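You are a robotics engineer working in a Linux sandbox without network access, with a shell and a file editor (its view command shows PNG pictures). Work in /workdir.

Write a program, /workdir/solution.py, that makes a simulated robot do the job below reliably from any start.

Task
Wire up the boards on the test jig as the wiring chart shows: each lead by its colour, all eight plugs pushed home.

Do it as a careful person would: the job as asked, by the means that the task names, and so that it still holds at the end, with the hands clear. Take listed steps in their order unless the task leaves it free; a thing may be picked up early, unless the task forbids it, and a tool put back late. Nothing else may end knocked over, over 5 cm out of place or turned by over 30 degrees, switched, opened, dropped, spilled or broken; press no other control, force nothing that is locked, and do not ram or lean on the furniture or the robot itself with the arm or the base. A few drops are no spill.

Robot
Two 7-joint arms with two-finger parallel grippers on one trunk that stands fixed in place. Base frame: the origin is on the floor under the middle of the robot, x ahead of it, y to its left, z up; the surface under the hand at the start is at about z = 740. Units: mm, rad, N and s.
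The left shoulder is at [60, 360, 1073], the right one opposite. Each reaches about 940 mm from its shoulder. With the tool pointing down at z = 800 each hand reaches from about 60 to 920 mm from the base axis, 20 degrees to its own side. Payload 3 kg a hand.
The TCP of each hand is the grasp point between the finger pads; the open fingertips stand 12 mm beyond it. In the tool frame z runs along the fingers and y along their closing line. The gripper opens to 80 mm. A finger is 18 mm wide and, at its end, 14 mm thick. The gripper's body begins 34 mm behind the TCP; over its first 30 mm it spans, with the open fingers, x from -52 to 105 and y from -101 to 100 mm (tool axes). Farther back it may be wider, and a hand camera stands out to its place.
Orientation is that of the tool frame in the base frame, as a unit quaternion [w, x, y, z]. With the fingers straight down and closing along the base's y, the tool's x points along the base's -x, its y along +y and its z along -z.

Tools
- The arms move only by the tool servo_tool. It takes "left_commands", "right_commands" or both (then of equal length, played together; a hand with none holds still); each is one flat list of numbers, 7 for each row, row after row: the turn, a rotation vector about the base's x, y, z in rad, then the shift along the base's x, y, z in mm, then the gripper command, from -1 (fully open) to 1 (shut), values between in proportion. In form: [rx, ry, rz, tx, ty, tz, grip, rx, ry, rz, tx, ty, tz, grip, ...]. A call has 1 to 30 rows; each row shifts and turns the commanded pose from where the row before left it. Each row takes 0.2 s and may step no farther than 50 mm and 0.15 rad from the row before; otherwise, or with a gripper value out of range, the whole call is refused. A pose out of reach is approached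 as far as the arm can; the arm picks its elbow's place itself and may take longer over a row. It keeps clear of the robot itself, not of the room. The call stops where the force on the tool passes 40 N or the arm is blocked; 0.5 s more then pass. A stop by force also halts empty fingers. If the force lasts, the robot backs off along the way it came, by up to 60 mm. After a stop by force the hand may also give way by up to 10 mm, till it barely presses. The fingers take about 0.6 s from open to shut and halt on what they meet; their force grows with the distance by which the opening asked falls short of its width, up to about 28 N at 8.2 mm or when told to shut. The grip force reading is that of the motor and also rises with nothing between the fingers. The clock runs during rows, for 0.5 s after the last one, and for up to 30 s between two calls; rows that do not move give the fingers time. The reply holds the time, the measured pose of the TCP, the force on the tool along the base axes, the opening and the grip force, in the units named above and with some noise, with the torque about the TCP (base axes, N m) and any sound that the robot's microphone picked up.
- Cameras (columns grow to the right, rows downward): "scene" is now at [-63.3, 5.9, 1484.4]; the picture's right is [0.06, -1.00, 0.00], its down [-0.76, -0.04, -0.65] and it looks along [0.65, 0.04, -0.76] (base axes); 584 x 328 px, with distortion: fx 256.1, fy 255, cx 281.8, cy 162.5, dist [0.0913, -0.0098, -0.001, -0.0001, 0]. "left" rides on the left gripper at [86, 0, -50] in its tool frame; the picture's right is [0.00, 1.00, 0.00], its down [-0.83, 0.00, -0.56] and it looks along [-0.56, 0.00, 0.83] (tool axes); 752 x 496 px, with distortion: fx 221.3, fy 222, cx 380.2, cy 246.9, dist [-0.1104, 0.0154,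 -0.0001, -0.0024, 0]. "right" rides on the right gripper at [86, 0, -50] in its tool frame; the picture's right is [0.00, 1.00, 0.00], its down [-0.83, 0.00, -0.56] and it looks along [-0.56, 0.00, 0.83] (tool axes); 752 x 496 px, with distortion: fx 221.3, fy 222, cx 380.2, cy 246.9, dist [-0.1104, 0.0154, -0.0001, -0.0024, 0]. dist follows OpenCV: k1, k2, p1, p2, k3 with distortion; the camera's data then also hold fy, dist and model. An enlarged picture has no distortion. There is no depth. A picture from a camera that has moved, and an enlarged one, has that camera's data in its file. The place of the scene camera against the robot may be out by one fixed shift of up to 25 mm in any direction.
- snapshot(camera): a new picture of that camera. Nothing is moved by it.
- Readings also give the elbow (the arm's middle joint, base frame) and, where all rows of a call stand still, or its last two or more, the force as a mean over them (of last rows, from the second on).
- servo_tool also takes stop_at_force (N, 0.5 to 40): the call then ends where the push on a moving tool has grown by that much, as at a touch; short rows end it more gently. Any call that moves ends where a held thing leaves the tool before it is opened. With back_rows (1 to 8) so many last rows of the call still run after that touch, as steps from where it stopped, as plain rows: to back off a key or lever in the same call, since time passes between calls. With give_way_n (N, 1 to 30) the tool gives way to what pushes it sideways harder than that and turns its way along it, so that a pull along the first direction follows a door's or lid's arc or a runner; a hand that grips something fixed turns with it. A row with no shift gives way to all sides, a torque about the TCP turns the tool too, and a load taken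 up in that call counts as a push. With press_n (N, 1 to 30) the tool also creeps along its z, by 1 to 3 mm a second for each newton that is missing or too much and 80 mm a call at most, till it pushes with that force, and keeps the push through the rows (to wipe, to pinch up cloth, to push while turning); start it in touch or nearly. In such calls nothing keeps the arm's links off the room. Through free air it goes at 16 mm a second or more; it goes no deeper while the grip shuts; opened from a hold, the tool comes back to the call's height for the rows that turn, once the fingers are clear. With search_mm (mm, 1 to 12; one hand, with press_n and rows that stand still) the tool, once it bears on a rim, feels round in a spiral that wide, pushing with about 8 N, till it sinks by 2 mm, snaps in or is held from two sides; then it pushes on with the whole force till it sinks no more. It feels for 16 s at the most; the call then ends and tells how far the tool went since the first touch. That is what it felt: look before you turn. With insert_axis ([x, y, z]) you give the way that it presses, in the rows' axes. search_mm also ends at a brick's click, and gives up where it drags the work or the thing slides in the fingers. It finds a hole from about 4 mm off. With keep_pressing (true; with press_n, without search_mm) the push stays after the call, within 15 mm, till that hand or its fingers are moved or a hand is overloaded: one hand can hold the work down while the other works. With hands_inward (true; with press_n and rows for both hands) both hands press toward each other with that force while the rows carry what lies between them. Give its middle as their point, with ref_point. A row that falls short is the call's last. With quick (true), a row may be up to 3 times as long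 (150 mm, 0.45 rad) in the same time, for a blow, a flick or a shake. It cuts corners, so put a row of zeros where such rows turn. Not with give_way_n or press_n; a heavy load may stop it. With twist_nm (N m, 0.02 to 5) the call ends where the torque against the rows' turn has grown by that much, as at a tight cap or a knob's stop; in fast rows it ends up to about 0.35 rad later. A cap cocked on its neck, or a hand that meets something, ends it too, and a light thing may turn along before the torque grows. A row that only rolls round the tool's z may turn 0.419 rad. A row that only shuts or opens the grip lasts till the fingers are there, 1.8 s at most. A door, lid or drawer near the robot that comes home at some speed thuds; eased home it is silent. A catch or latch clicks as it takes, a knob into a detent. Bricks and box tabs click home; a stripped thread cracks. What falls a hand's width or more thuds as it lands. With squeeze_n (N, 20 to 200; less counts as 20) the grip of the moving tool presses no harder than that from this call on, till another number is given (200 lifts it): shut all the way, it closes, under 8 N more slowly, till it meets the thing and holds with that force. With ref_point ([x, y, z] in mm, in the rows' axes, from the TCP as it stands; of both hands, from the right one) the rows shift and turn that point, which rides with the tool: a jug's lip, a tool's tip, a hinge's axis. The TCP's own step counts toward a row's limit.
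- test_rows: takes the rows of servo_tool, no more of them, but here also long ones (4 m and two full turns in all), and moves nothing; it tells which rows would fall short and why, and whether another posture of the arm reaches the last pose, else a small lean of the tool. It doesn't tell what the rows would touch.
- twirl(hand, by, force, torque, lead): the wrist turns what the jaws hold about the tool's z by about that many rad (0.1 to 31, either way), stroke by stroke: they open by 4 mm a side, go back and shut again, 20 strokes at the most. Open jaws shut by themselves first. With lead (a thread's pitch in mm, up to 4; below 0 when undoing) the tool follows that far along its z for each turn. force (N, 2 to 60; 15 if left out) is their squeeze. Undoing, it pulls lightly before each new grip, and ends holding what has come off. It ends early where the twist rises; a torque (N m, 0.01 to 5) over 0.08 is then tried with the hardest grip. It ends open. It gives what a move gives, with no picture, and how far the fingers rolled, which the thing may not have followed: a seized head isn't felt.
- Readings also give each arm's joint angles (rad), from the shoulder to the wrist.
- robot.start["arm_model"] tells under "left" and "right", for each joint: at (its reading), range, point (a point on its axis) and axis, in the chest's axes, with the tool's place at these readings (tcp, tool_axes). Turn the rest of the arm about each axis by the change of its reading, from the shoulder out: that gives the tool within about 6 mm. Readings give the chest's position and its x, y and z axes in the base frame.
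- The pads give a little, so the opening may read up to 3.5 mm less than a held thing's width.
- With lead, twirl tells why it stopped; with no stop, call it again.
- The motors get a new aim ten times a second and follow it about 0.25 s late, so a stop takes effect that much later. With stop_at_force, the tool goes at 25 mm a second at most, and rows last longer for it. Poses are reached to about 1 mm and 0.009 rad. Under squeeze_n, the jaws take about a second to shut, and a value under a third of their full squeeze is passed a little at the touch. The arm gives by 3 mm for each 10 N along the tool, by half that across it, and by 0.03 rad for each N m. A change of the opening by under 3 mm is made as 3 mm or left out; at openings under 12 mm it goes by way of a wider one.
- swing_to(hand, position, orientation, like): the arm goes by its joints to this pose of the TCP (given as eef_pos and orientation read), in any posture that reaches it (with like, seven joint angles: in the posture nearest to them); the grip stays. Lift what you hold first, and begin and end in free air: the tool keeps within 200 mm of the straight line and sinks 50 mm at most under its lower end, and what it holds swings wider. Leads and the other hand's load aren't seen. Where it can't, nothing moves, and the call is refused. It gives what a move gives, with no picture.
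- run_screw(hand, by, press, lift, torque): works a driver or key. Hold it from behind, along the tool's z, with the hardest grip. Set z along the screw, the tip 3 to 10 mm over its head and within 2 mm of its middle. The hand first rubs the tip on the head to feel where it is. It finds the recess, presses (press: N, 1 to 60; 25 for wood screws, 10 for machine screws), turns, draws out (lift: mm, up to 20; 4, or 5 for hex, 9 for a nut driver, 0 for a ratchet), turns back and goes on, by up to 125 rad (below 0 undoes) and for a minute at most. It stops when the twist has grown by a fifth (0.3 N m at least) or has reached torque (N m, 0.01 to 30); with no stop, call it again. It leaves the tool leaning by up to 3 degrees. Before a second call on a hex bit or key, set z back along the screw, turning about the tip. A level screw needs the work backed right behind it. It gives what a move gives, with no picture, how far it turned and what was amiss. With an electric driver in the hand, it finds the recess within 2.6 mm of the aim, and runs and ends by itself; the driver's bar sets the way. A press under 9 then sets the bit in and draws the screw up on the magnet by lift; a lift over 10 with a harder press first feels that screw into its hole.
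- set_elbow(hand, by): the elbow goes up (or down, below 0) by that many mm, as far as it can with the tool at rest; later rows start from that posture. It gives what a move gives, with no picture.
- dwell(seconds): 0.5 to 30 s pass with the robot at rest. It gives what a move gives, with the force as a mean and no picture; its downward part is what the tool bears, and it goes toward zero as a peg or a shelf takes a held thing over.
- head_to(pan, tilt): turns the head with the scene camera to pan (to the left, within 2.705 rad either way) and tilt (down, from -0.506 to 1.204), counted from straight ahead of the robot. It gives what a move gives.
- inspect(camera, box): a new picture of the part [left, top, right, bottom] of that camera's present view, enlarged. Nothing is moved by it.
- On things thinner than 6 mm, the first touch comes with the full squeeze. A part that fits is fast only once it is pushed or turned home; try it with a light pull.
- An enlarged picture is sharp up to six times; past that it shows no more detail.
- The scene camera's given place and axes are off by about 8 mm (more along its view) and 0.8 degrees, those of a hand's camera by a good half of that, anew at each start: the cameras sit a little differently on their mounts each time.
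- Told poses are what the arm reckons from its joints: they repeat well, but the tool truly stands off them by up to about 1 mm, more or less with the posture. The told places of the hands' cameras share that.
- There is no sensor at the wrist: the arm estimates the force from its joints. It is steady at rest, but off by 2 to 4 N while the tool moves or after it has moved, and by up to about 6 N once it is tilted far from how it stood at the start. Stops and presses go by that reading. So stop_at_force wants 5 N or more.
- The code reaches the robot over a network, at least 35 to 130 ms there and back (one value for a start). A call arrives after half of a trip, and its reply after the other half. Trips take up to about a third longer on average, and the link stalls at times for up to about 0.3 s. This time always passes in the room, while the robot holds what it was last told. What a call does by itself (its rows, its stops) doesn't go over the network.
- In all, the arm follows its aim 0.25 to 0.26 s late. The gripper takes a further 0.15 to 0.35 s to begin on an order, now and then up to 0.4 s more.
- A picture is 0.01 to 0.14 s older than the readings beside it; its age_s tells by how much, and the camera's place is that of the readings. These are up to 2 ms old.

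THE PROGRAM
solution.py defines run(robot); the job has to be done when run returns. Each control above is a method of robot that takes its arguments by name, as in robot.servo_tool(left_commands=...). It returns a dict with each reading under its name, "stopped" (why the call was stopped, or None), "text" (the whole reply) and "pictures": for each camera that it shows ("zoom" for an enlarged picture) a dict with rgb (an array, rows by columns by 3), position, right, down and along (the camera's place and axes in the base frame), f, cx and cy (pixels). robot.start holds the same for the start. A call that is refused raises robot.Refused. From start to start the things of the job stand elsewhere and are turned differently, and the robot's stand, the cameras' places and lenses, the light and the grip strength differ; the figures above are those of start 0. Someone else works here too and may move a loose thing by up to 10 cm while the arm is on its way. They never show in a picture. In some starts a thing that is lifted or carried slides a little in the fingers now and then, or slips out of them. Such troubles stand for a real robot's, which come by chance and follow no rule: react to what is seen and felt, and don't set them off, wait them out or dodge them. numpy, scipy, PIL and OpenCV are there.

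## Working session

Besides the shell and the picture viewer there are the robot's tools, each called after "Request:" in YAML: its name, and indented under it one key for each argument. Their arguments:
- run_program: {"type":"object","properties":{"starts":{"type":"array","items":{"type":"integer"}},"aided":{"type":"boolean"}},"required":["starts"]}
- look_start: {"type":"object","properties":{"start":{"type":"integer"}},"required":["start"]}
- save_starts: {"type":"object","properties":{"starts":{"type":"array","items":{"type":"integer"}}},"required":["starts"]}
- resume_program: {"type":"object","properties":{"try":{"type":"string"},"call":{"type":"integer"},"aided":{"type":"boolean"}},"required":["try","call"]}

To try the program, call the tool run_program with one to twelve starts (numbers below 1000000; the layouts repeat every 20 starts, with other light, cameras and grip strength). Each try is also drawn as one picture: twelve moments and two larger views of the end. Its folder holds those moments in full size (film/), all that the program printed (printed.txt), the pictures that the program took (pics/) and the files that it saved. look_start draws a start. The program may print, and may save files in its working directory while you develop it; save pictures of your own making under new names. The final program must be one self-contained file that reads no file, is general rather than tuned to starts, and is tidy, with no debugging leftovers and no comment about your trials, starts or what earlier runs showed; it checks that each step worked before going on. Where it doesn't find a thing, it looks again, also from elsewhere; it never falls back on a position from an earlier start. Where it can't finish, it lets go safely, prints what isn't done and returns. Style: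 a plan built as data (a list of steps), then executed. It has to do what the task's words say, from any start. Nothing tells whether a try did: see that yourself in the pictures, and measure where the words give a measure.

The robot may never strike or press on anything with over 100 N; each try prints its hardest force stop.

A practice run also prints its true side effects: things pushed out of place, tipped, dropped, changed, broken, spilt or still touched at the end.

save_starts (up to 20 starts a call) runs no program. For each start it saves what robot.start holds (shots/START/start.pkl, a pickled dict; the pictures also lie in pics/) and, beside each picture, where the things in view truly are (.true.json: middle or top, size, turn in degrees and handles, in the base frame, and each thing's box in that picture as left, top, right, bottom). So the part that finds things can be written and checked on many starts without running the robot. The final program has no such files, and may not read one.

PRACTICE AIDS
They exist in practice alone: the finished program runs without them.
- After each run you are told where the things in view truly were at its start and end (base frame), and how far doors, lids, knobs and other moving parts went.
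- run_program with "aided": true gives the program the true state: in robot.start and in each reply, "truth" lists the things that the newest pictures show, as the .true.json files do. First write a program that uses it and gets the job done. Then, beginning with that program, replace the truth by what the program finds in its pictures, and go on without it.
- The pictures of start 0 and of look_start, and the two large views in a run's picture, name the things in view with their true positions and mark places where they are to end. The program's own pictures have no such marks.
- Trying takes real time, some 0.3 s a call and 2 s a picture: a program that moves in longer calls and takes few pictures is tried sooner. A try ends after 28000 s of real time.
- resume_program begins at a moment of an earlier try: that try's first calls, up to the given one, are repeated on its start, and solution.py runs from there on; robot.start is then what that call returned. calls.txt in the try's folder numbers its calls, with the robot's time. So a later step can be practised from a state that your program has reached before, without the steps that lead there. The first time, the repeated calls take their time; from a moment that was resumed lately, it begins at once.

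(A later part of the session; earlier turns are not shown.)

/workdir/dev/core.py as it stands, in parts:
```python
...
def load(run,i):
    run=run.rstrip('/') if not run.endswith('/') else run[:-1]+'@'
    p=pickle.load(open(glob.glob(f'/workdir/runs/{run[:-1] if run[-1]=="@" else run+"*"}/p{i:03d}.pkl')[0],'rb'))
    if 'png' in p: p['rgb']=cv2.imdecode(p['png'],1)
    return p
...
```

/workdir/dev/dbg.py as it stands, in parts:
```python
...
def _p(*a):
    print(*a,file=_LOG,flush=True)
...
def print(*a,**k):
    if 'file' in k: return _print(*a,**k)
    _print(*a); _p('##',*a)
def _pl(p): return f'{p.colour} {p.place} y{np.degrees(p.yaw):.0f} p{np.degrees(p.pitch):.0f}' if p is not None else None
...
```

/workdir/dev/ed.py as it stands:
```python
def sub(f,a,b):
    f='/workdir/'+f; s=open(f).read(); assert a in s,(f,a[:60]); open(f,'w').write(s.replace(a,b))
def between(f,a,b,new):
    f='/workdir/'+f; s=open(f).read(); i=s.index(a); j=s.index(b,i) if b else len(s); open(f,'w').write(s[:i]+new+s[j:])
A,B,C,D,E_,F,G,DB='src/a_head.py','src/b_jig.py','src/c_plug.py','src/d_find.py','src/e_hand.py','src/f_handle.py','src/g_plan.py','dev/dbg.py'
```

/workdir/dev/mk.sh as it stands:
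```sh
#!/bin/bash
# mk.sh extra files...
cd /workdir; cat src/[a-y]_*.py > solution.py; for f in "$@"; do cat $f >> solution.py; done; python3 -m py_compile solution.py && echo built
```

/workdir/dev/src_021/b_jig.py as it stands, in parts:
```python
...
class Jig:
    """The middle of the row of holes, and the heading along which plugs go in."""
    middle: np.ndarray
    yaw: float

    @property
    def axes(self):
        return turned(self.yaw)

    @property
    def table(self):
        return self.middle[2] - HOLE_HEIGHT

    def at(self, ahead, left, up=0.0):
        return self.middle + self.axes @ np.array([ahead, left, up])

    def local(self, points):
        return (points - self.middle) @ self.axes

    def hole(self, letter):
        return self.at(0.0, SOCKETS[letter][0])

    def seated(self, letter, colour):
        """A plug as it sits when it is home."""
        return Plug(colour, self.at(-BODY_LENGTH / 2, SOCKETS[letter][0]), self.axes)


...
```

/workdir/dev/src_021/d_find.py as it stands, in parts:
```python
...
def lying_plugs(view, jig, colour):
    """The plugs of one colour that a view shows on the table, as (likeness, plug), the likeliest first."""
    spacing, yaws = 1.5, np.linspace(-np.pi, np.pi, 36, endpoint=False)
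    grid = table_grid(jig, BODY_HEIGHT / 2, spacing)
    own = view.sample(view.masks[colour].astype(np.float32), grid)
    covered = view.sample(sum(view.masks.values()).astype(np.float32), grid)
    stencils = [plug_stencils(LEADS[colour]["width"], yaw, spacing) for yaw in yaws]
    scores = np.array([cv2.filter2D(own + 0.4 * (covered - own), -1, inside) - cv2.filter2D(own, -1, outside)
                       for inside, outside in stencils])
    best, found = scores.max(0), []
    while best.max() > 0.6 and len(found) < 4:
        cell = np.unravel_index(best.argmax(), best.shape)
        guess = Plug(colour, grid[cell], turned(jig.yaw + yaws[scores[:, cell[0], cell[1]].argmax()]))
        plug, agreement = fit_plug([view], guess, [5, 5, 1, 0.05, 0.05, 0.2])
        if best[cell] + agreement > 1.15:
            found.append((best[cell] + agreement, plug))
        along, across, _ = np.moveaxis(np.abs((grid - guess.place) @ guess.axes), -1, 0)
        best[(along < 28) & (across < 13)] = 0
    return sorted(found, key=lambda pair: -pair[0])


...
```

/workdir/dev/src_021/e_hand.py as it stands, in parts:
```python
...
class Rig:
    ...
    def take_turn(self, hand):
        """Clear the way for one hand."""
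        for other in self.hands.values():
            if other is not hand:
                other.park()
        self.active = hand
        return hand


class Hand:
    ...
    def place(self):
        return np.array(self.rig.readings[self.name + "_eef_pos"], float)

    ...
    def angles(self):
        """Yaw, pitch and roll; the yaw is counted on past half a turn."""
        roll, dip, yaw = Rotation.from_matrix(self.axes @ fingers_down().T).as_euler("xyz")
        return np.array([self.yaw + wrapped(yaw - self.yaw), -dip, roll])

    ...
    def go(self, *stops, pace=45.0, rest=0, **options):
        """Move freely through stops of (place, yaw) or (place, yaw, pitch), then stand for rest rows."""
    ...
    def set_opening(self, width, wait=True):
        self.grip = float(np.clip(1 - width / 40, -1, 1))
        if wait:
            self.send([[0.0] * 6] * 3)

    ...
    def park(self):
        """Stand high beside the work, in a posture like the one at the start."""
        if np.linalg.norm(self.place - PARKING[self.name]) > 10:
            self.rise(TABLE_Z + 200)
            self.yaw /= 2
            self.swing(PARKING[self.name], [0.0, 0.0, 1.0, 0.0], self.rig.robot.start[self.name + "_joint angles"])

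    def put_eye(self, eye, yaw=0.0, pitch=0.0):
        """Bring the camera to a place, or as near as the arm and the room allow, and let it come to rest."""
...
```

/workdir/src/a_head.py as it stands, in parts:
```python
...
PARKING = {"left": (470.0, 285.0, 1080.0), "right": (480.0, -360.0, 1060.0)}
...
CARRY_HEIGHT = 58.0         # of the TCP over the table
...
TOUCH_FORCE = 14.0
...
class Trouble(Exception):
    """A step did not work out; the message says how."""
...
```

View /workdir/dev/sheet.png

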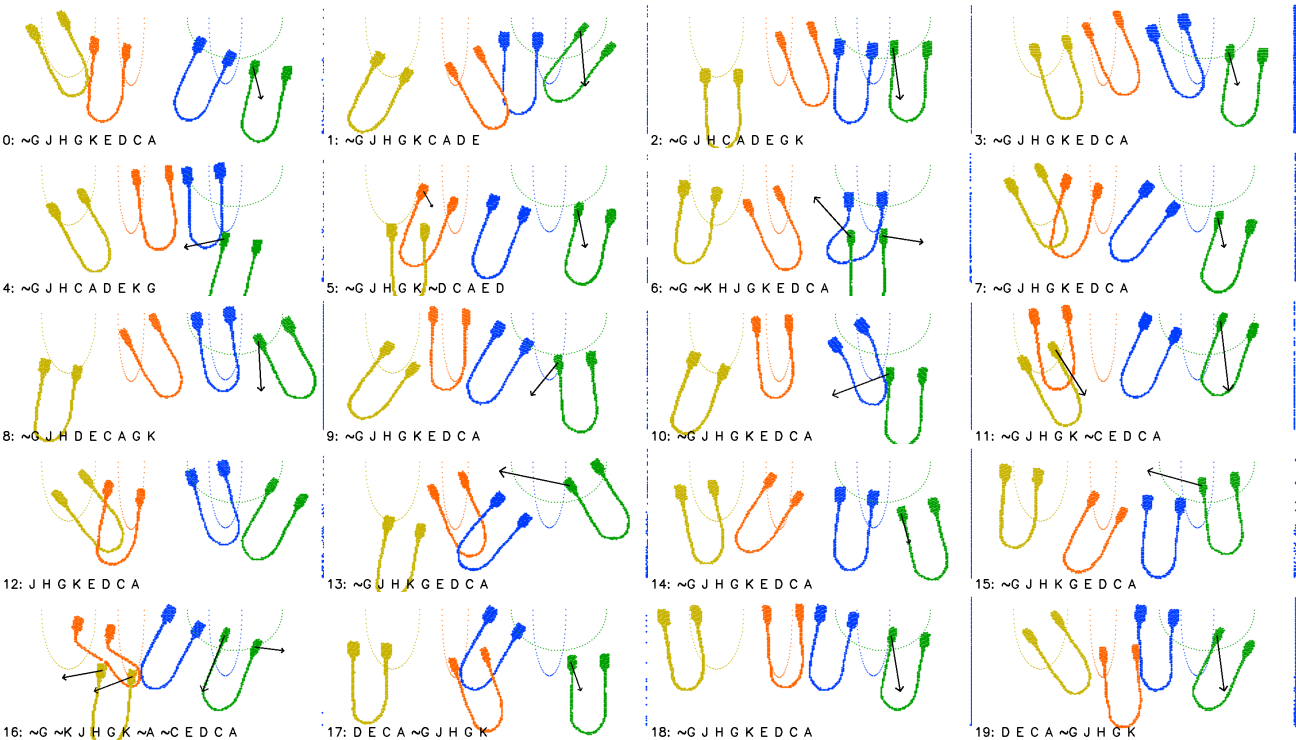

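Request:
run_program:
  starts: [57,59,56,35,53,44,45,66]

```text
start 57: the program ran to its end; ended at 465 s after 296 calls; force stops 0; side effects: none; picture: runs/022_start57/film.png
truly, at the start (base frame, mm): yellow lead middle [473.0, 266.0, 743.0]; yellow plug middle [573.0, 296.0, 747.0], turned -93.0 degrees; yellow plug middle [569.0, 224.0, 747.0], turned -93.0 degrees; orange lead middle [454.0, 12.0, 743.0]; orange plug middle [538.0, 76.0, 747.0], turned -73.0 degrees; orange plug middle [560.0, 7.0, 747.0], turned -72.0 degrees; blue lead middle [544.0, 16.0, 743.0]; blue plug middle [647.0, -3.0, 747.0], turned -121.0 degrees; blue plug middle [611.0, -65.0, 747.0], turned -121.0 degrees; green lead middle [446.0, -221.0, 743.0]; green plug middle [546.0, -182.0, 747.0], turned -88.0 degrees; green plug middle [548.0, -254.0, 747.0], turned -88.0 degrees; cloth middle [599.0, -576.0, 760.0], its own corners [[507.0, -542.0, 753.0], [544.0, -590.0, 741.0], [655.0, -671.0, 743.0], [600.0, -502.0, 741.0]], 23% lying open; wiring chart middle [893.0, -23.0, 873.0], turned -90.0 degrees
truly, at the end (base frame, mm): yellow lead middle [589.0, 214.0, 758.0]; yellow plug middle [684.0, 274.0, 772.0], turned -90.0 degrees; yellow plug middle [685.0, 154.0, 772.0], turned -90.0 degrees; orange lead middle [587.0, 76.0, 759.0]; orange plug middle [684.0, 104.0, 773.0], turned -89.0 degrees; orange plug middle [685.0, 46.0, 772.0], turned -90.0 degrees; blue lead middle [587.0, -135.0, 757.0]; blue plug middle [684.0, -98.0, 772.0], turned -90.0 degrees; blue plug middle [684.0, -171.0, 772.0], turned -90.0 degrees; green lead middle [601.0, -155.0, 763.0]; green plug middle [687.0, -50.0, 772.0], turned -90.0 degrees; green plug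 middle [687.0, -261.0, 772.0], turned -90.0 degrees; cloth middle [599.0, -576.0, 760.0], its own corners [[507.0, -542.0, 753.0], [544.0, -590.0, 741.0], [655.0, -671.0, 743.0], [600.0, -502.0, 741.0]], 23% lying open
All eight plugs are home.
D E C A ~G J H G K ?K ?J ?H ?G ?E ?D ?C ?A | t 463.0 pics 92 elbow 362.1

start 59: the program ran to its end; ended at 482 s after 317 calls; force stops 0; side effects: none; picture: runs/022_start59/film.png
truly, at the start (base frame, mm): yellow lead middle [535.0, 152.0, 743.0]; yellow plug middle [600.0, 235.0, 747.0], turned -58.0 degrees; yellow plug middle [638.0, 174.0, 747.0], turned -58.0 degrees; orange lead middle [464.0, 30.0, 743.0]; orange plug middle [560.0, 74.0, 747.0], turned -86.0 degrees; orange plug middle [565.0, 2.0, 747.0], turned -86.0 degrees; blue lead middle [547.0, -41.0, 743.0]; blue plug middle [650.0, -8.0, 747.0], turned -97.0 degrees; blue plug middle [641.0, -80.0, 747.0], turned -97.0 degrees; green lead middle [498.0, -172.0, 743.0]; green plug middle [605.0, -179.0, 747.0], turned -113.0 degrees; green plug middle [576.0, -245.0, 747.0], turned -113.0 degrees
truly, at the end (base frame, mm): yellow lead middle [589.0, 213.0, 758.0]; yellow plug middle [685.0, 274.0, 772.0], turned -90.0 degrees; yellow plug middle [685.0, 153.0, 773.0], turned -90.0 degrees; orange lead middle [587.0, 78.0, 758.0]; orange plug middle [685.0, 103.0, 772.0], turned -90.0 degrees; orange plug middle [684.0, 46.0, 772.0], turned -92.0 degrees; blue lead middle [588.0, -143.0, 757.0]; blue plug middle [684.0, -98.0, 772.0], turned -90.0 degrees; blue plug middle [684.0, -172.0, 772.0], turned -90.0 degrees; green lead middle [601.0, -156.0, 763.0]; green plug middle [687.0, -51.0, 772.0], turned -90.0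 degrees; green plug middle [687.0, -261.0, 772.0], turned -90.0 degrees; cloth middle [599.0, -576.0, 760.0], its own corners [[507.0, -542.0, 753.0], [543.0, -591.0, 741.0], [655.0, -672.0, 743.0], [599.0, -502.0, 741.0]], 23% lying open
Taking stock again: the blue plug sits askew in the fingers
All eight plugs are home.
D E C A ~G J H J G K ?K ?J ?H ?G ?E ?D ?C ?A | t 479.3 pics 98 elbow 361.1

start 56: the program ran to its end; ended at 575 s after 352 calls; force stops 0; side effects: none; picture: runs/022_start56/film.png
truly, at the start (base frame, mm): yellow lead middle [471.0, 123.0, 743.0]; yellow plug middle [575.0, 139.0, 747.0], turned -101.0 degrees; yellow plug middle [562.0, 73.0, 747.0], turned -97.0 degrees; orange lead middle [593.0, 115.0, 744.0]; orange plug middle [677.0, 190.0, 747.0], turned -104.0 degrees; orange plug middle [660.0, 120.0, 747.0], turned -102.0 degrees; blue lead middle [596.0, 7.0, 743.0]; blue plug middle [700.0, -9.0, 747.0], turned -119.0 degrees; blue plug middle [665.0, -72.0, 747.0], turned -119.0 degrees; green lead middle [547.0, -131.0, 743.0]; green plug middle [654.0, -132.0, 747.0], turned -110.0 degrees; green plug middle [630.0, -200.0, 747.0], turned -110.0 degrees
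truly, at the end (base frame, mm): yellow lead middle [639.0, 214.0, 758.0]; yellow plug middle [735.0, 273.0, 772.0], turned -90.0 degrees; yellow plug middle [734.0, 154.0, 773.0], turned -91.0 degrees; orange lead middle [675.0, 17.0, 758.0]; orange plug middle [735.0, 103.0, 772.0], turned -90.0 degrees; orange plug middle [735.0, 45.0, 772.0], turned -90.0 degrees; blue lead middle [637.0, -135.0, 757.0]; blue plug middle [734.0, -99.0, 772.0], turned -90.0 degrees; blue plug middle [734.0, -171.0, 772.0], turned -90.0 degrees; green lead middle [651.0, -155.0, 763.0]; green plug middle [737.0, -51.0, 772.0], turned -90.0 degrees; green plug middle [737.0, -261.0, 772.0], turned -90.0 degrees; cloth middle [649.0, -576.0, 760.0], its own corners [[557.0, -542.0, 753.0], [593.0, -591.0, 741.0], [705.0, -672.0, 743.0], [649.0, -502.0, 741.0]], 23% lying open
All eight plugs are home.
~G ~K J H ~A pull ~C E D A C G K ?K ?J ?H ?G ?E ?D ?C ?A | t 571.9 pics 107 elbow 374.1

start 35: the program ran to its end; ended at 495 s after 312 calls; force stops 0; side effects: none; picture: runs/022_start35/film.png
truly, at the start (base frame, mm): yellow lead middle [533.0, 265.0, 743.0]; yellow plug middle [636.0, 288.0, 747.0], turned -97.0 degrees; yellow plug middle [627.0, 217.0, 747.0], turned -97.0 degrees; orange lead middle [473.0, 112.0, 743.0]; orange plug middle [577.0, 96.0, 747.0], turned -119.0 degrees; orange plug middle [543.0, 33.0, 747.0], turned -119.0 degrees; blue lead middle [467.0, -50.0, 743.0]; blue plug middle [569.0, -23.0, 747.0], turned -96.0 degrees; blue plug middle [562.0, -95.0, 747.0], turned -95.0 degrees; green lead middle [516.0, -194.0, 743.0]; green plug middle [610.0, -143.0, 747.0], turned -81.0 degrees; green plug middle [621.0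, -214.0, 747.0], turned -81.0 degrees
truly, at the end (base frame, mm): yellow lead middle [589.0, 213.0, 758.0]; yellow plug middle [684.0, 274.0, 772.0], turned -90.0 degrees; yellow plug middle [684.0, 153.0, 773.0], turned -89.0 degrees; orange lead middle [587.0, 73.0, 759.0]; orange plug middle [684.0, 103.0, 773.0], turned -88.0 degrees; orange plug middle [684.0, 46.0, 773.0], turned -90.0 degrees; blue lead middle [587.0, -135.0, 758.0]; blue plug middle [684.0, -98.0, 772.0], turned -90.0 degrees; blue plug middle [684.0, -171.0, 772.0], turned -90.0 degrees; green lead middle [602.0, -156.0, 761.0]; green plug middle [687.0, -50.0, 772.0], turned -89.0 degrees; green plug middle [687.0, -261.0, 772.0], turned -90.0 degrees; cloth middle [599.0, -576.0, 760.0], its own corners [[507.0, -542.0, 753.0], [544.0, -590.0, 741.0], [655.0, -671.0, 743.0], [600.0, -502.0, 741.0]], 23% lying open
All eight plugs are home.
~G ~K J H E D C A G K ?K ?J ?H ?G ?E ?D ?C ?A | t 492.6 pics 97 elbow 372.0

start 53: the program ran to its end; ended at 592 s after 354 calls; force stops 0; side effects: none; picture: runs/022_start53/film.png
truly, at the start (base frame, mm): yellow lead middle [519.0, 208.0, 743.0]; yellow plug middle [624.0, 220.0, 747.0], turned -103.0 degrees; yellow plug middle [607.0, 150.0, 747.0], turned -103.0 degrees; orange lead middle [613.0, 51.0, 743.0]; orange plug middle [691.0, 121.0, 747.0], turned -68.0 degrees; orange plug middle [719.0, 54.0, 747.0], turned -68.0 degrees; blue lead middle [577.0, 15.0, 745.0]; blue plug middle [674.0, -20.0, 747.0], turned -132.0 degrees; blue plug middle [629.0, -78.0, 747.0], turned -129.0 degrees; green lead middle [645.0, -263.0, 743.0]; green plug middle [709.0, -177.0, 747.0], turned -56.0 degrees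; green plug middle [749.0, -237.0, 747.0], turned -56.0 degrees
truly, at the end (base frame, mm): yellow lead middle [689.0, 212.0, 758.0]; yellow plug middle [784.0, 273.0, 773.0], turned -88.0 degrees; yellow plug middle [785.0, 153.0, 772.0], turned -90.0 degrees; orange lead middle [687.0, 74.0, 758.0]; orange plug middle [785.0, 103.0, 772.0], turned -90.0 degrees; orange plug middle [785.0, 45.0, 772.0], turned -90.0 degrees; blue lead middle [687.0, -137.0, 756.0]; blue plug middle [784.0, -99.0, 771.0], turned -90.0 degrees; blue plug middle [784.0, -171.0, 772.0], turned -90.0 degrees; green lead middle [702.0, -155.0, 760.0]; green plug middle [786.0, -51.0, 772.0], turned -90.0 degrees; green plug middle [787.0, -261.0, 772.0], turned -90.0 degrees; cloth middle [699.0, -576.0, 760.0], its own corners [[607.0, -542.0, 753.0], [643.0, -591.0, 741.0], [755.0, -672.0, 743.0], [699.0, -502.0, 741.0]], 23% lying open
Taking stock again: the right hand was stopped: stopped in row 1 (right hand): the force on the tool changed by as much as was asked; the commanded pose now lies on the row's line, as far along as the tool got
All eight plugs are home.
~G J ~K H pull H E D C A G K K ?K ?J ?H ?G ?E ?D ?C ?A | t 588.5 pics 107 elbow 359.1

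start 44: the program ran to its end; ended at 485 s after 315 calls; force stops 0; side effects: none; picture: runs/022_start44/film.png
truly, at the start (base frame, mm): yellow lead middle [387.0, 217.0, 743.0]; yellow plug middle [460.0, 293.0, 747.0], turned -64.0 degrees; yellow plug middle [492.0, 228.0, 747.0], turned -64.0 degrees; orange lead middle [438.0, 65.0, 743.0]; orange plug middle [532.0, 113.0, 747.0], turned -83.0 degrees; orange plug middle [541.0, 42.0, 747.0], turned -83.0 degrees; blue lead middle [443.0, -41.0, 743.0]; blue plug middle [537.0, 1.0, 747.0], turned -82.0 degrees; blue plug middle [546.0, -70.0, 747.0], turned -82.0 degrees; green lead middle [293.0, -94.0, 741.0]; green plug middle [399.0, -81.0, 747.0], turned -102.0 degrees; green plug middle [384.0, -152.0, 747.0], turned -102.0 degrees; wiring chart middle [801.0, 38.0, 873.0], turned -91.0 degrees
truly, at the end (base frame, mm): yellow lead middle [489.0, 264.0, 758.0]; yellow plug middle [584.0, 324.0, 773.0], turned -91.0 degrees; yellow plug middle [584.0, 204.0, 772.0], turned -90.0 degrees; orange lead middle [487.0, 125.0, 759.0]; orange plug middle [584.0, 154.0, 773.0], turned -90.0 degrees; orange plug middle [584.0, 96.0, 773.0], turned -90.0 degrees; blue lead middle [487.0, -80.0, 757.0]; blue plug middle [584.0, -48.0, 772.0], turned -90.0 degrees; blue plug middle [584.0, -122.0, 772.0], turned -89.0 degrees; green lead middle [501.0, -107.0, 763.0]; green plug middle [587.0, 0.0, 772.0], turned -89.0 degrees; green plug middle [587.0, -211.0, 772.0], turned -90.0 degrees; cloth middle [499.0, -526.0, 760.0], its own corners [[407.0, -492.0, 753.0], [444.0, -541.0, 741.0], [555.0, -621.0, 743.0], [500.0, -452.0, 741.0]], 23% lying open
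All eight plugs are home.
~G J H pull H C A D E K G ?K ?J ?H ?G ?E ?D ?C ?A | t 482.8 pics 97 elbow 375.0

start 45: the program ran to its end; ended at 557 s after 366 calls; force stops 0; side effects: none; picture: runs/022_start45/film.png
truly, at the start (base frame, mm): yellow lead middle [367.0, 228.0, 743.0]; yellow plug middle [467.0, 263.0, 747.0], turned -90.0 degrees; yellow plug middle [465.0, 191.0, 747.0], turned -91.0 degrees; orange lead middle [448.0, 201.0, 743.0]; orange plug middle [553.0, 195.0, 747.0], turned -113.0 degrees; orange plug middle [525.0, 129.0, 747.0], turned -113.0 degrees; blue lead middle [423.0, 42.0, 743.0]; blue plug middle [528.0, 41.0, 747.0], turned -111.0 degrees; blue plug middle [503.0, -26.0, 747.0], turned -111.0 degrees; green lead middle [408.0, -163.0, 743.0]; green plug middle [514.0, -146.0, 747.0], turned -101.0 degrees; green plug middle [500.0, -217.0, 747.0], turned -101.0 degrees; wiring chart middle [853.0, 65.0, 873.0], turned -88.0 degrees
truly, at the end (base frame, mm): yellow lead middle [539.0, 264.0, 760.0]; yellow plug middle [635.0, 324.0, 772.0], turned -90.0 degrees; yellow plug middle [634.0, 204.0, 773.0], turned -90.0 degrees; orange lead middle [537.0, 126.0, 758.0]; orange plug middle [634.0, 154.0, 773.0], turned -90.0 degrees; orange plug middle [635.0, 96.0, 772.0], turned -90.0 degrees; blue lead middle [537.0, -85.0, 757.0]; blue plug middle [634.0, -48.0, 772.0], turned -90.0 degrees; blue plug middle [634.0, -121.0, 772.0], turned -90.0 degrees; green lead middle [551.0, -105.0, 763.0]; green plug middle [637.0, 0.0, 772.0], turned -90.0 degrees; green plug middle [637.0, -211.0, 772.0], turned -90.0 degrees; cloth middle [549.0, -526.0, 760.0], its own corners [[457.0, -492.0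, 753.0], [494.0, -541.0, 741.0], [605.0, -621.0, 743.0], [550.0, -452.0, 741.0]], 23% lying open
All eight plugs are home.
~G J H ~D C E A D G K ?K ?J ?H ?G ?E ?D ?C POP ?A ?C ?D ?E ?G ?H ?J ?K | t 555.1 pics 116 elbow 361.1

start 66: the program ran to its end; ended at 530 s after 347 calls; force stops 0; side effects: none; picture: runs/022_start66/film.png
truly, at the start (base frame, mm): yellow lead middle [506.0, 266.0, 743.0]; yellow plug middle [610.0, 281.0, 747.0], turned -102.0 degrees; yellow plug middle [596.0, 210.0, 747.0], turned -102.0 degrees; orange lead middle [492.0, 69.0, 743.0]; orange plug middle [570.0, 140.0, 747.0], turned -68.0 degrees; orange plug middle [598.0, 74.0, 747.0], turned -68.0 degrees; blue lead middle [494.0, -92.0, 743.0]; blue plug middle [583.0, -80.0, 747.0], turned -89.0 degrees; blue plug middle [584.0, -152.0, 747.0], turned -89.0 degrees; green lead middle [404.0, -122.0, 742.0]; green plug middle [504.0, -84.0, 747.0], turned -88.0 degrees; green plug middle [506.0, -156.0, 747.0], turned -88.0 degrees; cloth middle [599.0, -576.0, 760.0], its own corners [[507.0, -542.0, 753.0], [543.0, -591.0, 741.0], [655.0, -672.0, 743.0], [599.0, -502.0, 741.0]], 23% lying open; wiring chart middle [898.0, 4.0, 873.0], turned -90.0 degrees
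truly, at the end (base frame, mm): yellow lead middle [589.0, 213.0, 758.0]; yellow plug middle [685.0, 274.0, 772.0], turned -90.0 degrees; yellow plug middle [685.0, 153.0, 772.0], turned -90.0 degrees; orange lead middle [587.0, 74.0, 757.0]; orange plug middle [685.0, 103.0, 772.0], turned -90.0 degrees; orange plug middle [685.0, 45.0, 772.0], turned -90.0 degrees; blue lead middle [596.0, -110.0, 757.0]; blue plug middle [684.0, -98.0, 772.0], turned -90.0 degrees; blue plug middle [684.0, -171.0, 772.0], turned -90.0 degrees; green lead middle [602.0, -156.0, 759.0]; green plug middle [687.0, -51.0, 772.0], turned -90.0 degrees; green plug middle [687.0, -261.0, 772.0], turned -90.0 degrees; cloth middle [599.0, -576.0, 760.0], its own corners [[507.0, -542.0, 753.0], [543.0, -591.0, 741.0], [655.0, -672.0, 743.0], [599.0, -502.0, 741.0]], 23% lying open
Taking stock again: the left hand was stopped: stopped in row 7 (left hand): the arm was blocked (forearm on something outside); the commanded pose is now the measured one
All eight plugs are home.
~G ~K H J E D C A G K ?K ?J ?H ?G ?E ?D ?C ?A LEANT ?A ?C ?D ?E ?G ?H ?J ?K | t 528.1 pics 113 elbow 408.2
```

```bash
cd /workdir/runs && grep -n -B14 -A12 "blocked" 022_start66/log.txt | cut -c1-230 | head -60; grep -n "swing" 022_start66/log.txt | cut -c1-160
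```

```text
243-  [pic 91 left look_from_both_sides call 298 t 470.2]
244-    fit orange [683.8  44.9 771.9] y1 p1 0.95
245-    socket E (array([ 0.1, -0.4, -0.4]), np.True_)
246-STEP make_sure D left None None call 298
247-  [pic 92 left look_from_both_sides call 300 t 472.6]
248-  [pic 93 left look_from_both_sides call 302 t 474.5]
249-    fit orange [684.  103.  772.5] y0 p-1 0.98
250-    socket D (array([ 0.2, -0.2,  0.9]), np.True_)
251-STEP make_sure C left None None call 302
252-  [pic 94 left look_from_both_sides call 304 t 476.8]
253-  [pic 95 left look_from_both_sides call 306 t 478.7]
254-    fit yellow [683.9 152.8 772.2] y0 p-1 0.99
255-    socket C (array([ 0.2, -0.4,  0.7]), np.True_)
256-STEP make_sure A left None None call 306
257:  [call 307 left [730.6, 298.9, 846.0] F [0.1, 1.3, -0.2] open 80.0 ['the left forearm leant on something, up to 74 N', 'stopped in row 7 (left hand): the arm was blocked (forearm on something outside); the commanded pose is n
258:## Taking stock again: the left hand was stopped: stopped in row 7 (left hand): the arm was blocked (forearm on something outside); the commanded pose is now the measured one
259-  [swing left [0.583, 0.361, -0.058, 1.726, 0.147, 1.279, 0.471] [220.0, 260.0, 1340.1] None ]
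260-  [pic 96 left survey call 310 t 486.5]
261-  [pic 97 left survey call 311 t 486.5]
262-  survey ACDEHJGK {}
263-  plan maAl maCl maDl maEl maGr maHr maJr maKr
264-STEP make_sure A left None None call 311
265-  [pic 98 left look_from_both_sides call 313 t 493.0]
266-  [pic 99 left look_from_both_sides call 315 t 494.8]
267-    fit yellow [683.9 273.1 772.3] y0 p-1 0.99
268-    socket A (array([0.3, 0. , 0.7]), np.True_)
269-STEP make_sure C left None None call 315
270-  [pic 100 left look_from_both_sides call 317 t 496.4]
1:  [swing right [0.033, -0.375, -0.031, 2.494, -0.01, 1.019, 0.009] [21.0, -364.0, 1397.1] None ]
2:  [swing left [0.571, -0.04, 0.049, 2.592, -0.735, 0.34, 1.293] [116.9, 319.0, 1391.8] None ]
10:  [swing left [-0.421, -0.482, 0.55, 2.463, 0.274, 1.112, -0.045] [1.1, 286.0, 1386.1] None ]
11:  [swing right [0.159, -0.044, 0.469, 2.594, -0.689, 0.335, 1.262] [113.0, -314.0, 1391.8] None ]
19:  [swing right [0.019, -0.375, -0.017, 2.496, -0.01, 1.019, 0.01] [21.0, -361.9, 1396.8] None ]
90:  [swing right [0.003, -0.375, -0.002, 2.496, -0.003, 1.019, 0.002] [21.1, -360.0, 1397.1] None ]
108:  [swing left [0.592, 0.361, -0.07, 1.724, 0.152, 1.276, 0.461] [219.9, 259.2, 1339.1] None ]
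130:  [swing left [0.675, 0.367, -0.166, 1.723, 0.188, 1.281, 0.44] [216.0, 252.0, 1339.1] None ]
177:  [swing left [-0.422, -0.478, 0.553, 2.461, 0.272, 1.112, -0.042] [2.2, 287.1, 1386.1] None ]
240:  [swing right [0.023, -0.372, -0.021, 2.492, -0.009, 1.025, 0.009] [22.1, -362.9, 1396.9] None ]
259:  [swing left [0.583, 0.361, -0.058, 1.726, 0.147, 1.279, 0.471] [220.0, 260.0, 1340.1] None ]
284:  [swing left [-0.422, -0.478, 0.55, 2.461, 0.278, 1.112, -0.047] [1.9, 287.0, 1386.2] None ]
305:  [swing right [0.012, -0.377, -0.01, 2.499, -0.009, 1.016, 0.01] [19.9, -360.9, 1396.9] None ]
```

```bash
cd /workdir/runs && echo 59; grep -n -B22 "askew" 022_start59/log.txt | cut -c1-200 | head -30; echo 53; grep -n -B10 -A3 "Taking" 022_start53/log.txt | cut -c1-200; echo 45; grep -n "socket [A-K] " 022_start45/log.txt | cut -c1-100; grep -n -A22 "STEP plug_in C" 022_start45/log.txt | cut -c1-220 | tail -9
```

```text
59
115-STEP move_aside G right green [ 602.2 -178.9  746.7] y-25 p-2 [ 479.1 -193.4  747.2] call 140
116-  [pic 44 right look_from_both_sides call 142 t 222.4]
117-  [pic 45 right look_from_both_sides call 144 t 224.1]
118-    fit green [ 603. -179.  748.] y-23 p0 1.00
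119-  [pic 46 right hover call 146 t 226.1]
120-    hover green [ 603.1 -178.9  747.9] y-23 p-1 [0. 0. 0. 0. 0. 0. 0. 0. 0. 0. 0. 0.] False
121-    took (-2.0, 7.0) 0.0 [ 602.  -178.2  754.6] 13.1
122-  [pic 47 right survey call 158 t 249.0]
123-  [pic 48 right survey call 159 t 249.0]
124-  survey ACDE {'H': ([-49.0, -16.0], -2), 'J': ([-57.0, -87.0], -8), 'G': ([-215.0, -199.0], 13), 'K': ([-161.0, -250.0], 16)}
125-  plan plJr plHr plGr plKr maKr maJr maHr maGr maEl maDl maCl maAl
126-STEP plug_in J right blue [642.8 -82.3 747.6] y-8 p-1 [ 640.  -154.9  748.3] call 159
127-  [pic 49 right look_from_both_sides call 161 t 254.9]
128-  [pic 50 right look_from_both_sides call 163 t 256.6]
129-    fit blue [642.3 -80.9 747.8] y-7 p0 1.00
130-  [pic 51 right hover call 165 t 258.7]
131-    hover blue [642.3 -80.8 747.8] y-7 p0 [0. 0. 0. 0. 0. 0. 0. 0. 0. 0. 0. 0.] False
132-    took (-2.0, 7.0) 0.0 [641.  -80.5 755.1] 20.2
133-  [pic 52 right sight_held call 172 t 273.0]
134-    fit blue [ 649.3 -172.8  768.3] y0 p17 1.00
135-    held [  1.4  -0.5 -11.6] pitch 17.1
136-    hole off [0.  0.3 0.1]
137:## Taking stock again: the blue plug sits askew in the fingers
53
210-  survey ACDEHJG {'K': ([0.0, -59.0], 1)}
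211-  plan plKr maKr maJr maHr maGr maEl maDl maCl maAl
212-STEP plug_in K right green [799.6 -52.7 747.8] y1 p1 [739.2 -23.5 747.2] call 275
213-  [pic 80 right look_from_both_sides call 277 t 486.7]
214-  [pic 81 right look_from_both_sides call 279 t 488.4]
215-    fit green [784.2 -50.  772.3] y-0 p-0 0.94
216-  [pic 82 right hover call 281 t 491.2]
217-    hover green [784.2 -49.9 772.2] y-0 p-0 [0.5 0.7 0.4 0.  0.  0.  1.4 6.5 0.4 5.6 7.9 3.5] False
218-    took (-2.0, 10.0) 0.0 [781.9 -50.3 782.4] 13.2
219-  [call 286 right [781.3, -50.2, 782.5] F [-0.3, 0.8, -0.1] open 13.2 ['stopped in row 1 (right hand): the force on the tool changed by as much as was asked; the commanded pose now l'] ]
220:## Taking stock again: the right hand was stopped: stopped in row 1 (right hand): the force on the tool changed by as much as was asked; the commanded pose now lies on the row's line, as far along
221-  [pic 83 right survey call 292 t 505.4]
222-  [pic 84 right survey call 293 t 505.4]
223-  survey ACDEHJG {'K': ([-52.0, -264.0], -48)}
45
225:    socket K (array([0.1, 0.2, 0.7]), np.True_)
230:    socket J (array([ 0.2, -0.2,  0.6]), np.True_)
235:    socket H (array([ 0.2, -0.3,  0.8]), np.True_)
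241:    socket G (array([ 0.5, -0.4,  0.1]), np.True_)
246:    socket E (array([ 0.2, -0.1,  1.2]), np.True_)
251:    socket D (array([ 0.2, -0.2,  1.7]), np.True_)
256:    socket C (array([ 0.1, -0.1, -4.2]), np.False_)
280:    socket A (array([ 0.4, -0.5,  0.5]), np.True_)
285:    socket C (array([ 0.6, -0. ,  1.2]), np.True_)
290:    socket D (array([ 0.4, -0.3,  1.6]), np.True_)
295:    socket E (array([ 0.2, -0.2,  1.1]), np.True_)
301:    socket G (array([ 0.2, -0.4,  0.4]), np.True_)
306:    socket H (array([0.3, 0. , 1. ]), np.True_)
311:    socket J (array([ 0. , -0.2,  0.6]), np.True_)
316:    socket K (array([-0.1,  0.3,  1. ]), np.True_)
106-    lined up [-3.4 -0.2 -0.3]
107-  [call 143 left [634.2, 203.0, 783.4] F [-0.5, -0.6, 0.4] open 13.1 ['the left tool went since the first touch: [8.0, 0.0, 0.5]', 'heard: snap', 'stopped in row 2 (left hand): it sank and bears again, or is held fro
108-    push True yellow [9.8 0.2 0.2]
109-  [pic 45 left survey call 149 t 234.2]
110-  [pic 46 left survey call 150 t 234.2]
111-  survey CHJ {'A': ([-173.0, 235.0], 67), 'D': ([-113.0, 115.0], -35), 'E': ([-123.0, 73.0], -25), 'G': ([-210.0, -215.0], 12), 'K': ([-156.0, -274.0], 8)}
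112-  plan plEl plDl plAl plGr plKr maAl maCl maDl maEl maGr maHr maJr maKr
113-STEP plug_in E left orange [527.1 128.6 748.1] y-25 p0 [540.2  95.6 748.3] call 150
114-  [pic 47 left look_from_both_sides call 152 t 240.6]
```

```bash
cd /workdir/dev && cat > t13.py <<'EOF'
import pickle,glob,sys,numpy as np
np.set_printoptions(precision=2,suppress=True,linewidth=200)
for run,ids in (('022_start66',range(88,102)),('022_start57',range(83,93))):
    print(run)
    for i in ids:
        p=pickle.load(open(f'/workdir/runs/{run}/p{i:03d}.pkl','rb')); s=p['state']
        if p['cam']=='left': print(i,p['tag'][:6],np.array(s['left_eef_pos']).round(),np.array(s['left_joint angles']),np.array(s['left_elbow']).round(), s['chest position'])
EOF
python3 t13.py; cat ../runs/022_start66/calls.txt | sed -n 305,310p | cut -c1-300; ls ../runs/022_start66/film | head -20; python3 - <<'EOF'
import pickle
s=pickle.load(open('/workdir/shots/6/start.pkl','rb'))
print(s['arm_model']['left'])
print(s['left_joint angles'],s['right_joint angles'])
EOF
```

```text
022_start66
90 look_f [731. 110. 846.] [-0.04  0.87  0.51  1.47 -0.48  0.94  0.61] [ 349.  331. 1223.] [-0.1, -0.0, 1073.0]
91 look_f [731. -20. 847.] [ 0.21  1.06  0.51  1.09 -0.5   1.1   0.72] [ 356.  255. 1163.] [-0.1, 0.1, 1073.0]
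92 look_f [731. 168. 847.] [-0.15  0.81  0.53  1.57 -0.48  0.89  0.55] [ 342.  361. 1238.] [-0.1, 0.1, 1073.0]
93 look_f [731.  37. 847.] [ 0.09  0.96  0.52  1.29 -0.51  1.02  0.68] [ 356.  293. 1195.] [-0.1, -0.0, 1073.0]
94 look_f [731. 219. 846.] [-0.23  0.78  0.52  1.64 -0.48  0.86  0.49] [ 335.  383. 1248.] [-0.1, 0.2, 1073.0]
95 look_f [731.  87. 847.] [-0.01  0.9   0.53  1.42 -0.51  0.96  0.65] [ 352.  322. 1215.] [-0.1, 0.1, 1073.0]
96 survey [ 570.   35. 1002.] [ 0.58  0.36 -0.06  1.73  0.15  1.28  0.47] [ 220.  260. 1340.] [-0.1, 0.1, 1073.0]
97 survey [ 570.   35. 1002.] [ 0.58  0.36 -0.06  1.73  0.15  1.28  0.47] [ 220.  260. 1340.] [-0.1, 0.1, 1073.0]
98 look_f [731. 339. 846.] [ 0.18  0.66 -0.17  1.72  0.15  0.77 -0.07] [ 317.  327. 1272.] [-0.0, 0.1, 1073.0]
99 look_f [731. 207. 847.] [ 0.37  0.71 -0.16  1.64  0.15  0.81  0.14] [ 314.  277. 1260.] [-0.1, 0.1, 1073.0]
100 look_f [731. 218. 846.] [ 0.35  0.7  -0.17  1.65  0.15  0.8   0.12] [ 315.  281. 1262.] [-0.1, 0.1, 1073.0]
101 look_f [730.  88. 846.] [ 0.49  0.81 -0.13  1.44  0.12  0.89  0.32] [ 318.  235. 1230.] [-0.1, 0.1, 1073.0]
022_start57
85 look_f [730. 112. 847.] [ 0.27  0.78  0.11  1.5  -0.11  0.87  0.41] [ 329.  277. 1239.] [0.1, 0.1, 1073.0]
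86 look_f [731. -19. 847.] [ 0.44  0.99  0.12  1.11 -0.11  1.04  0.56] [ 336.  220. 1177.] [0.1, 0.0, 1073.0]
87 look_f [731. 169. 847.] [ 0.19  0.73  0.1   1.59 -0.09  0.82  0.33] [ 325.  300. 1254.] [0.0, 0.1, 1073.0]
88 look_f [730.  39. 846.] [ 0.37  0.88  0.11  1.32 -0.11  0.95  0.5 ] [ 333.  245. 1211.] [0.0, 0.0, 1073.0]
89 look_f [731. 220. 848.] [ 0.14  0.7   0.08  1.65 -0.08  0.81  0.25] [ 323.  317. 1262.] [0.0, 0.1, 1073.0]
90 look_f [731.  89. 846.] [ 0.31  0.81  0.1   1.45 -0.09  0.89  0.44] [ 330.  266. 1231.] [0.0, 0.0, 1073.0]
91 look_f [730. 340. 847.] [-0.02  0.65  0.06  1.72 -0.05  0.77  0.06] [ 318.  361. 1273.] [0.0, 0.2, 1073.0]
92 look_f [731. 209. 846.] [ 0.16  0.7   0.07  1.65 -0.07  0.8   0.27] [ 322.  312. 1262.] [-0.1, 0.0, 1073.0]
305 478.7 s servo_tool
306 478.8 s inspect
307 481.7 s servo_tool
308 484.4 s servo_tool
309 486.5 s swing_to
310 486.6 s inspect
00_0s.png
01_22s.png
02_46s.png
03_76s.png
04_102s.png
05_130s.png
06_179s.png
07_226s.png
08_282s.png
09_352s.png
10_437s.png
11_530s.png
{'at': [0.09634, -0.18396, 0.09407, 2.31396, 0.0199, 1.01124, 0.17767], 'range': [[-2.86234, 2.86234], [-1.72788, 1.72788], [-2.86234, 2.86234], [0.10472, 3.03687], [-2.86234, 2.86234], [-0.57596, 3.12414], [-3.64774, 2.07694]], 'point': [[60.0, 360.0, 0.0], [60.0, 360.0, 0.0], [2.4, 365.6, 310.7], [82.1, 350.1, 325.7], [445.1, 283.0, 191.7], [445.1, 283.0, 191.7], [531.7, 267.4, 84.6]], 'axis': [[0.0, 0.0, -1.0], [0.0962, 0.9954, 0.0], [0.1821, -0.0176, -0.9831], [0.1878, 0.9821, 0.0172], [-0.8339, 0.1501, 0.5311], [0.1774, 0.9841, 0.0003], [0.0002, -0.0003, 1.0]], 'slides': [False, False, False, False, False, False, False], 'tcp': [531.7, 267.5, -15.4], 'tool_axes': [[-1.0, 0.0006, 0.0002], [0.0006, 1.0, 0.0003], [-0.0002, 0.0003, -1.0]]}
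[0.096, -0.183, 0.094, 2.314, 0.019, 1.011, 0.178] [0.112, -0.274, 0.098, 2.328, 0.031, 1.086, 0.194]
```

View /workdir/runs/022_start66/film.png

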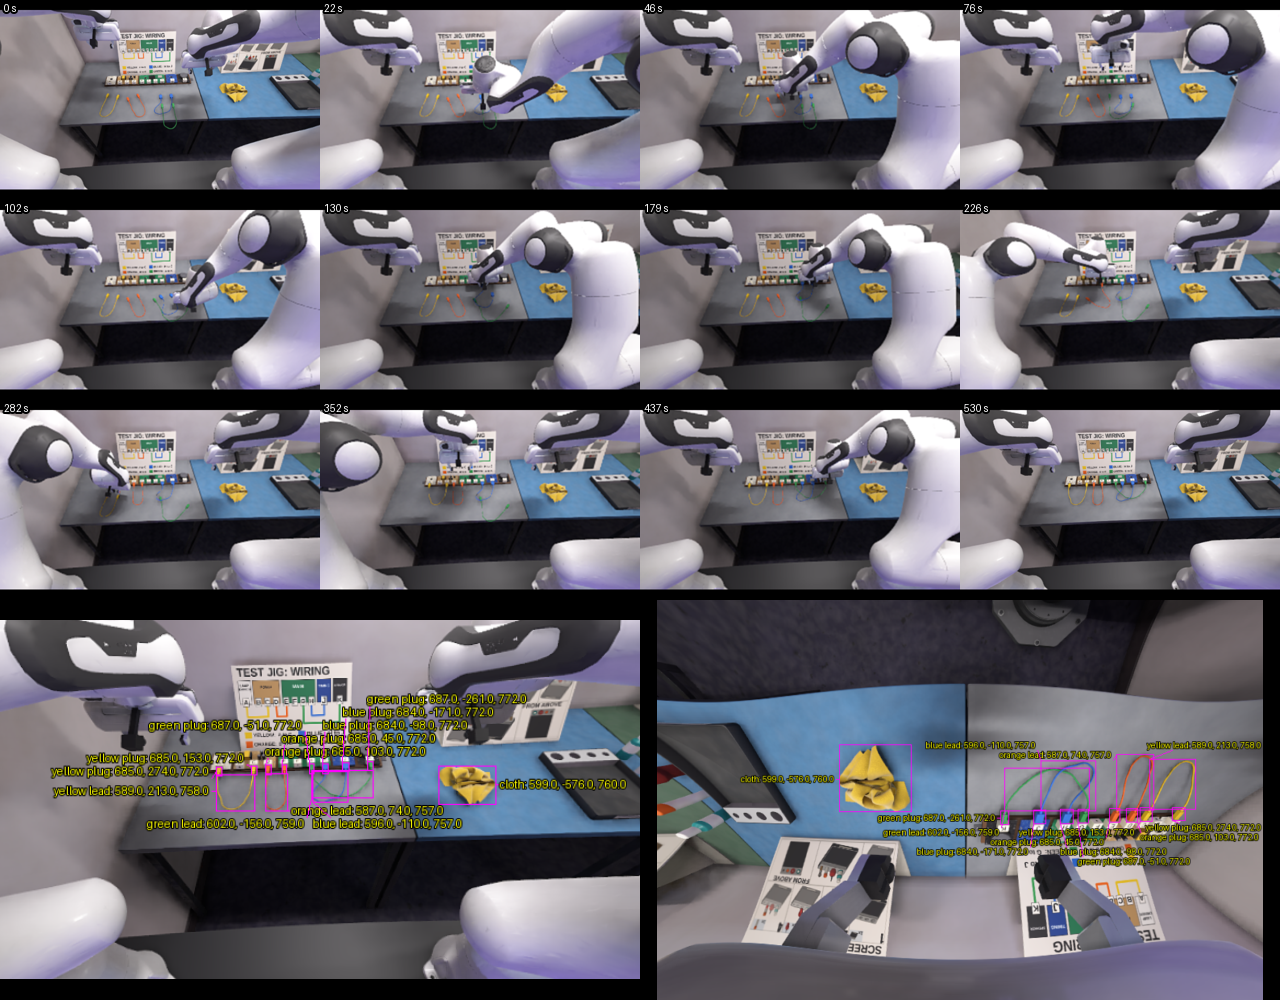

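```bash
cd /workdir/dev && cat > e7.py <<'EOF'
exec(open('ed.py').read())
sub(E_,'''        """Clear the way for one hand."""
        for other in self.hands.values():
            if other is not hand:
                other.park()
        self.active = hand
        return hand
''','''        """Clear the way for one hand, and bring it over the table with its elbow in."""
        for other in self.hands.values():
            if other is not hand:
                other.park()
        self.active = hand
        if hand.parked and hand.jig is not None:
            hand.put_eye(hand.jig.at(-200, 100 * hand.side, 300), hand.jig.yaw)
''')
sub(E_,'''    @property
    def shoulder(self):''','''    @property
    def parked(self):
        return np.linalg.norm(self.place - PARKING[self.name]) < 10

    @property
    def shoulder(self):''')
sub(E_,"        if np.linalg.norm(self.place - PARKING[self.name]) > 10:\n","        if not self.parked:\n")
sub(D,"        if best[cell] + agreement > 1.15:","        if best[cell] + agreement > 1.15 and jig.local(plug.place)[0] < -10:")
EOF
python3 e7.py; cat > fault.py <<'EOF'

# ---- development only: drop plugs on purpose
def _faults():
    G=globals(); st={'rng':None,'n':0}
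    def rng(hand):
        if st['rng'] is None: st['rng']=np.random.default_rng(int(hand.rig.robot.start['pictures']['left']['rgb'].astype(np.int64).sum()))
        return st['rng']
    def drop(hand,where):
        st['n']+=1; _SUM.append('DROP'+where); _p('  DROP',where,hand.place)
        hand.set_opening(34); hand.set_opening(0)
    oc,ol=G['carry'],G['line_up']
    def carry(hand,place):
        r=rng(hand)
        if st['n']<4 and r.random()<0.25:
            f=r.random(); h=hand.jig.table+CARRY_HEIGHT; y=hand.angles[0]
            hand.go((np.append(hand.place[:2],h),y),(np.append((hand.place+f*(place-hand.place))[:2],h),y+f*(hand.jig.yaw-y)),stop_at_force=TOUCH_FORCE)
            drop(hand,'c'); raise Trouble('dropped')
        oc(hand,place)
    def line_up(hand,hole):
        r=rng(hand); u=r.random()
        if st['n']<4 and u<0.1: drop(hand,'s'); raise Trouble('dropped')
        ol(hand,hole)
        if st['n']<4 and u>0.85: drop(hand,'l'); raise Trouble('dropped')
    G['carry'],G['line_up']=carry,line_up
_faults()
EOF
sed -i "s/    _print(\*a); _p('##',\*a)/    _p('##',*a)\n    if not str(a[0]).startswith('Taking'): _print(*a)\n    elif 'dropped' not in a[0]: _SUM.append('('+a[0][20:62].replace('the ','')+')')/" dbg.py; ./mk.sh dev/dbg.py dev/fault.py
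```

```text
built
```

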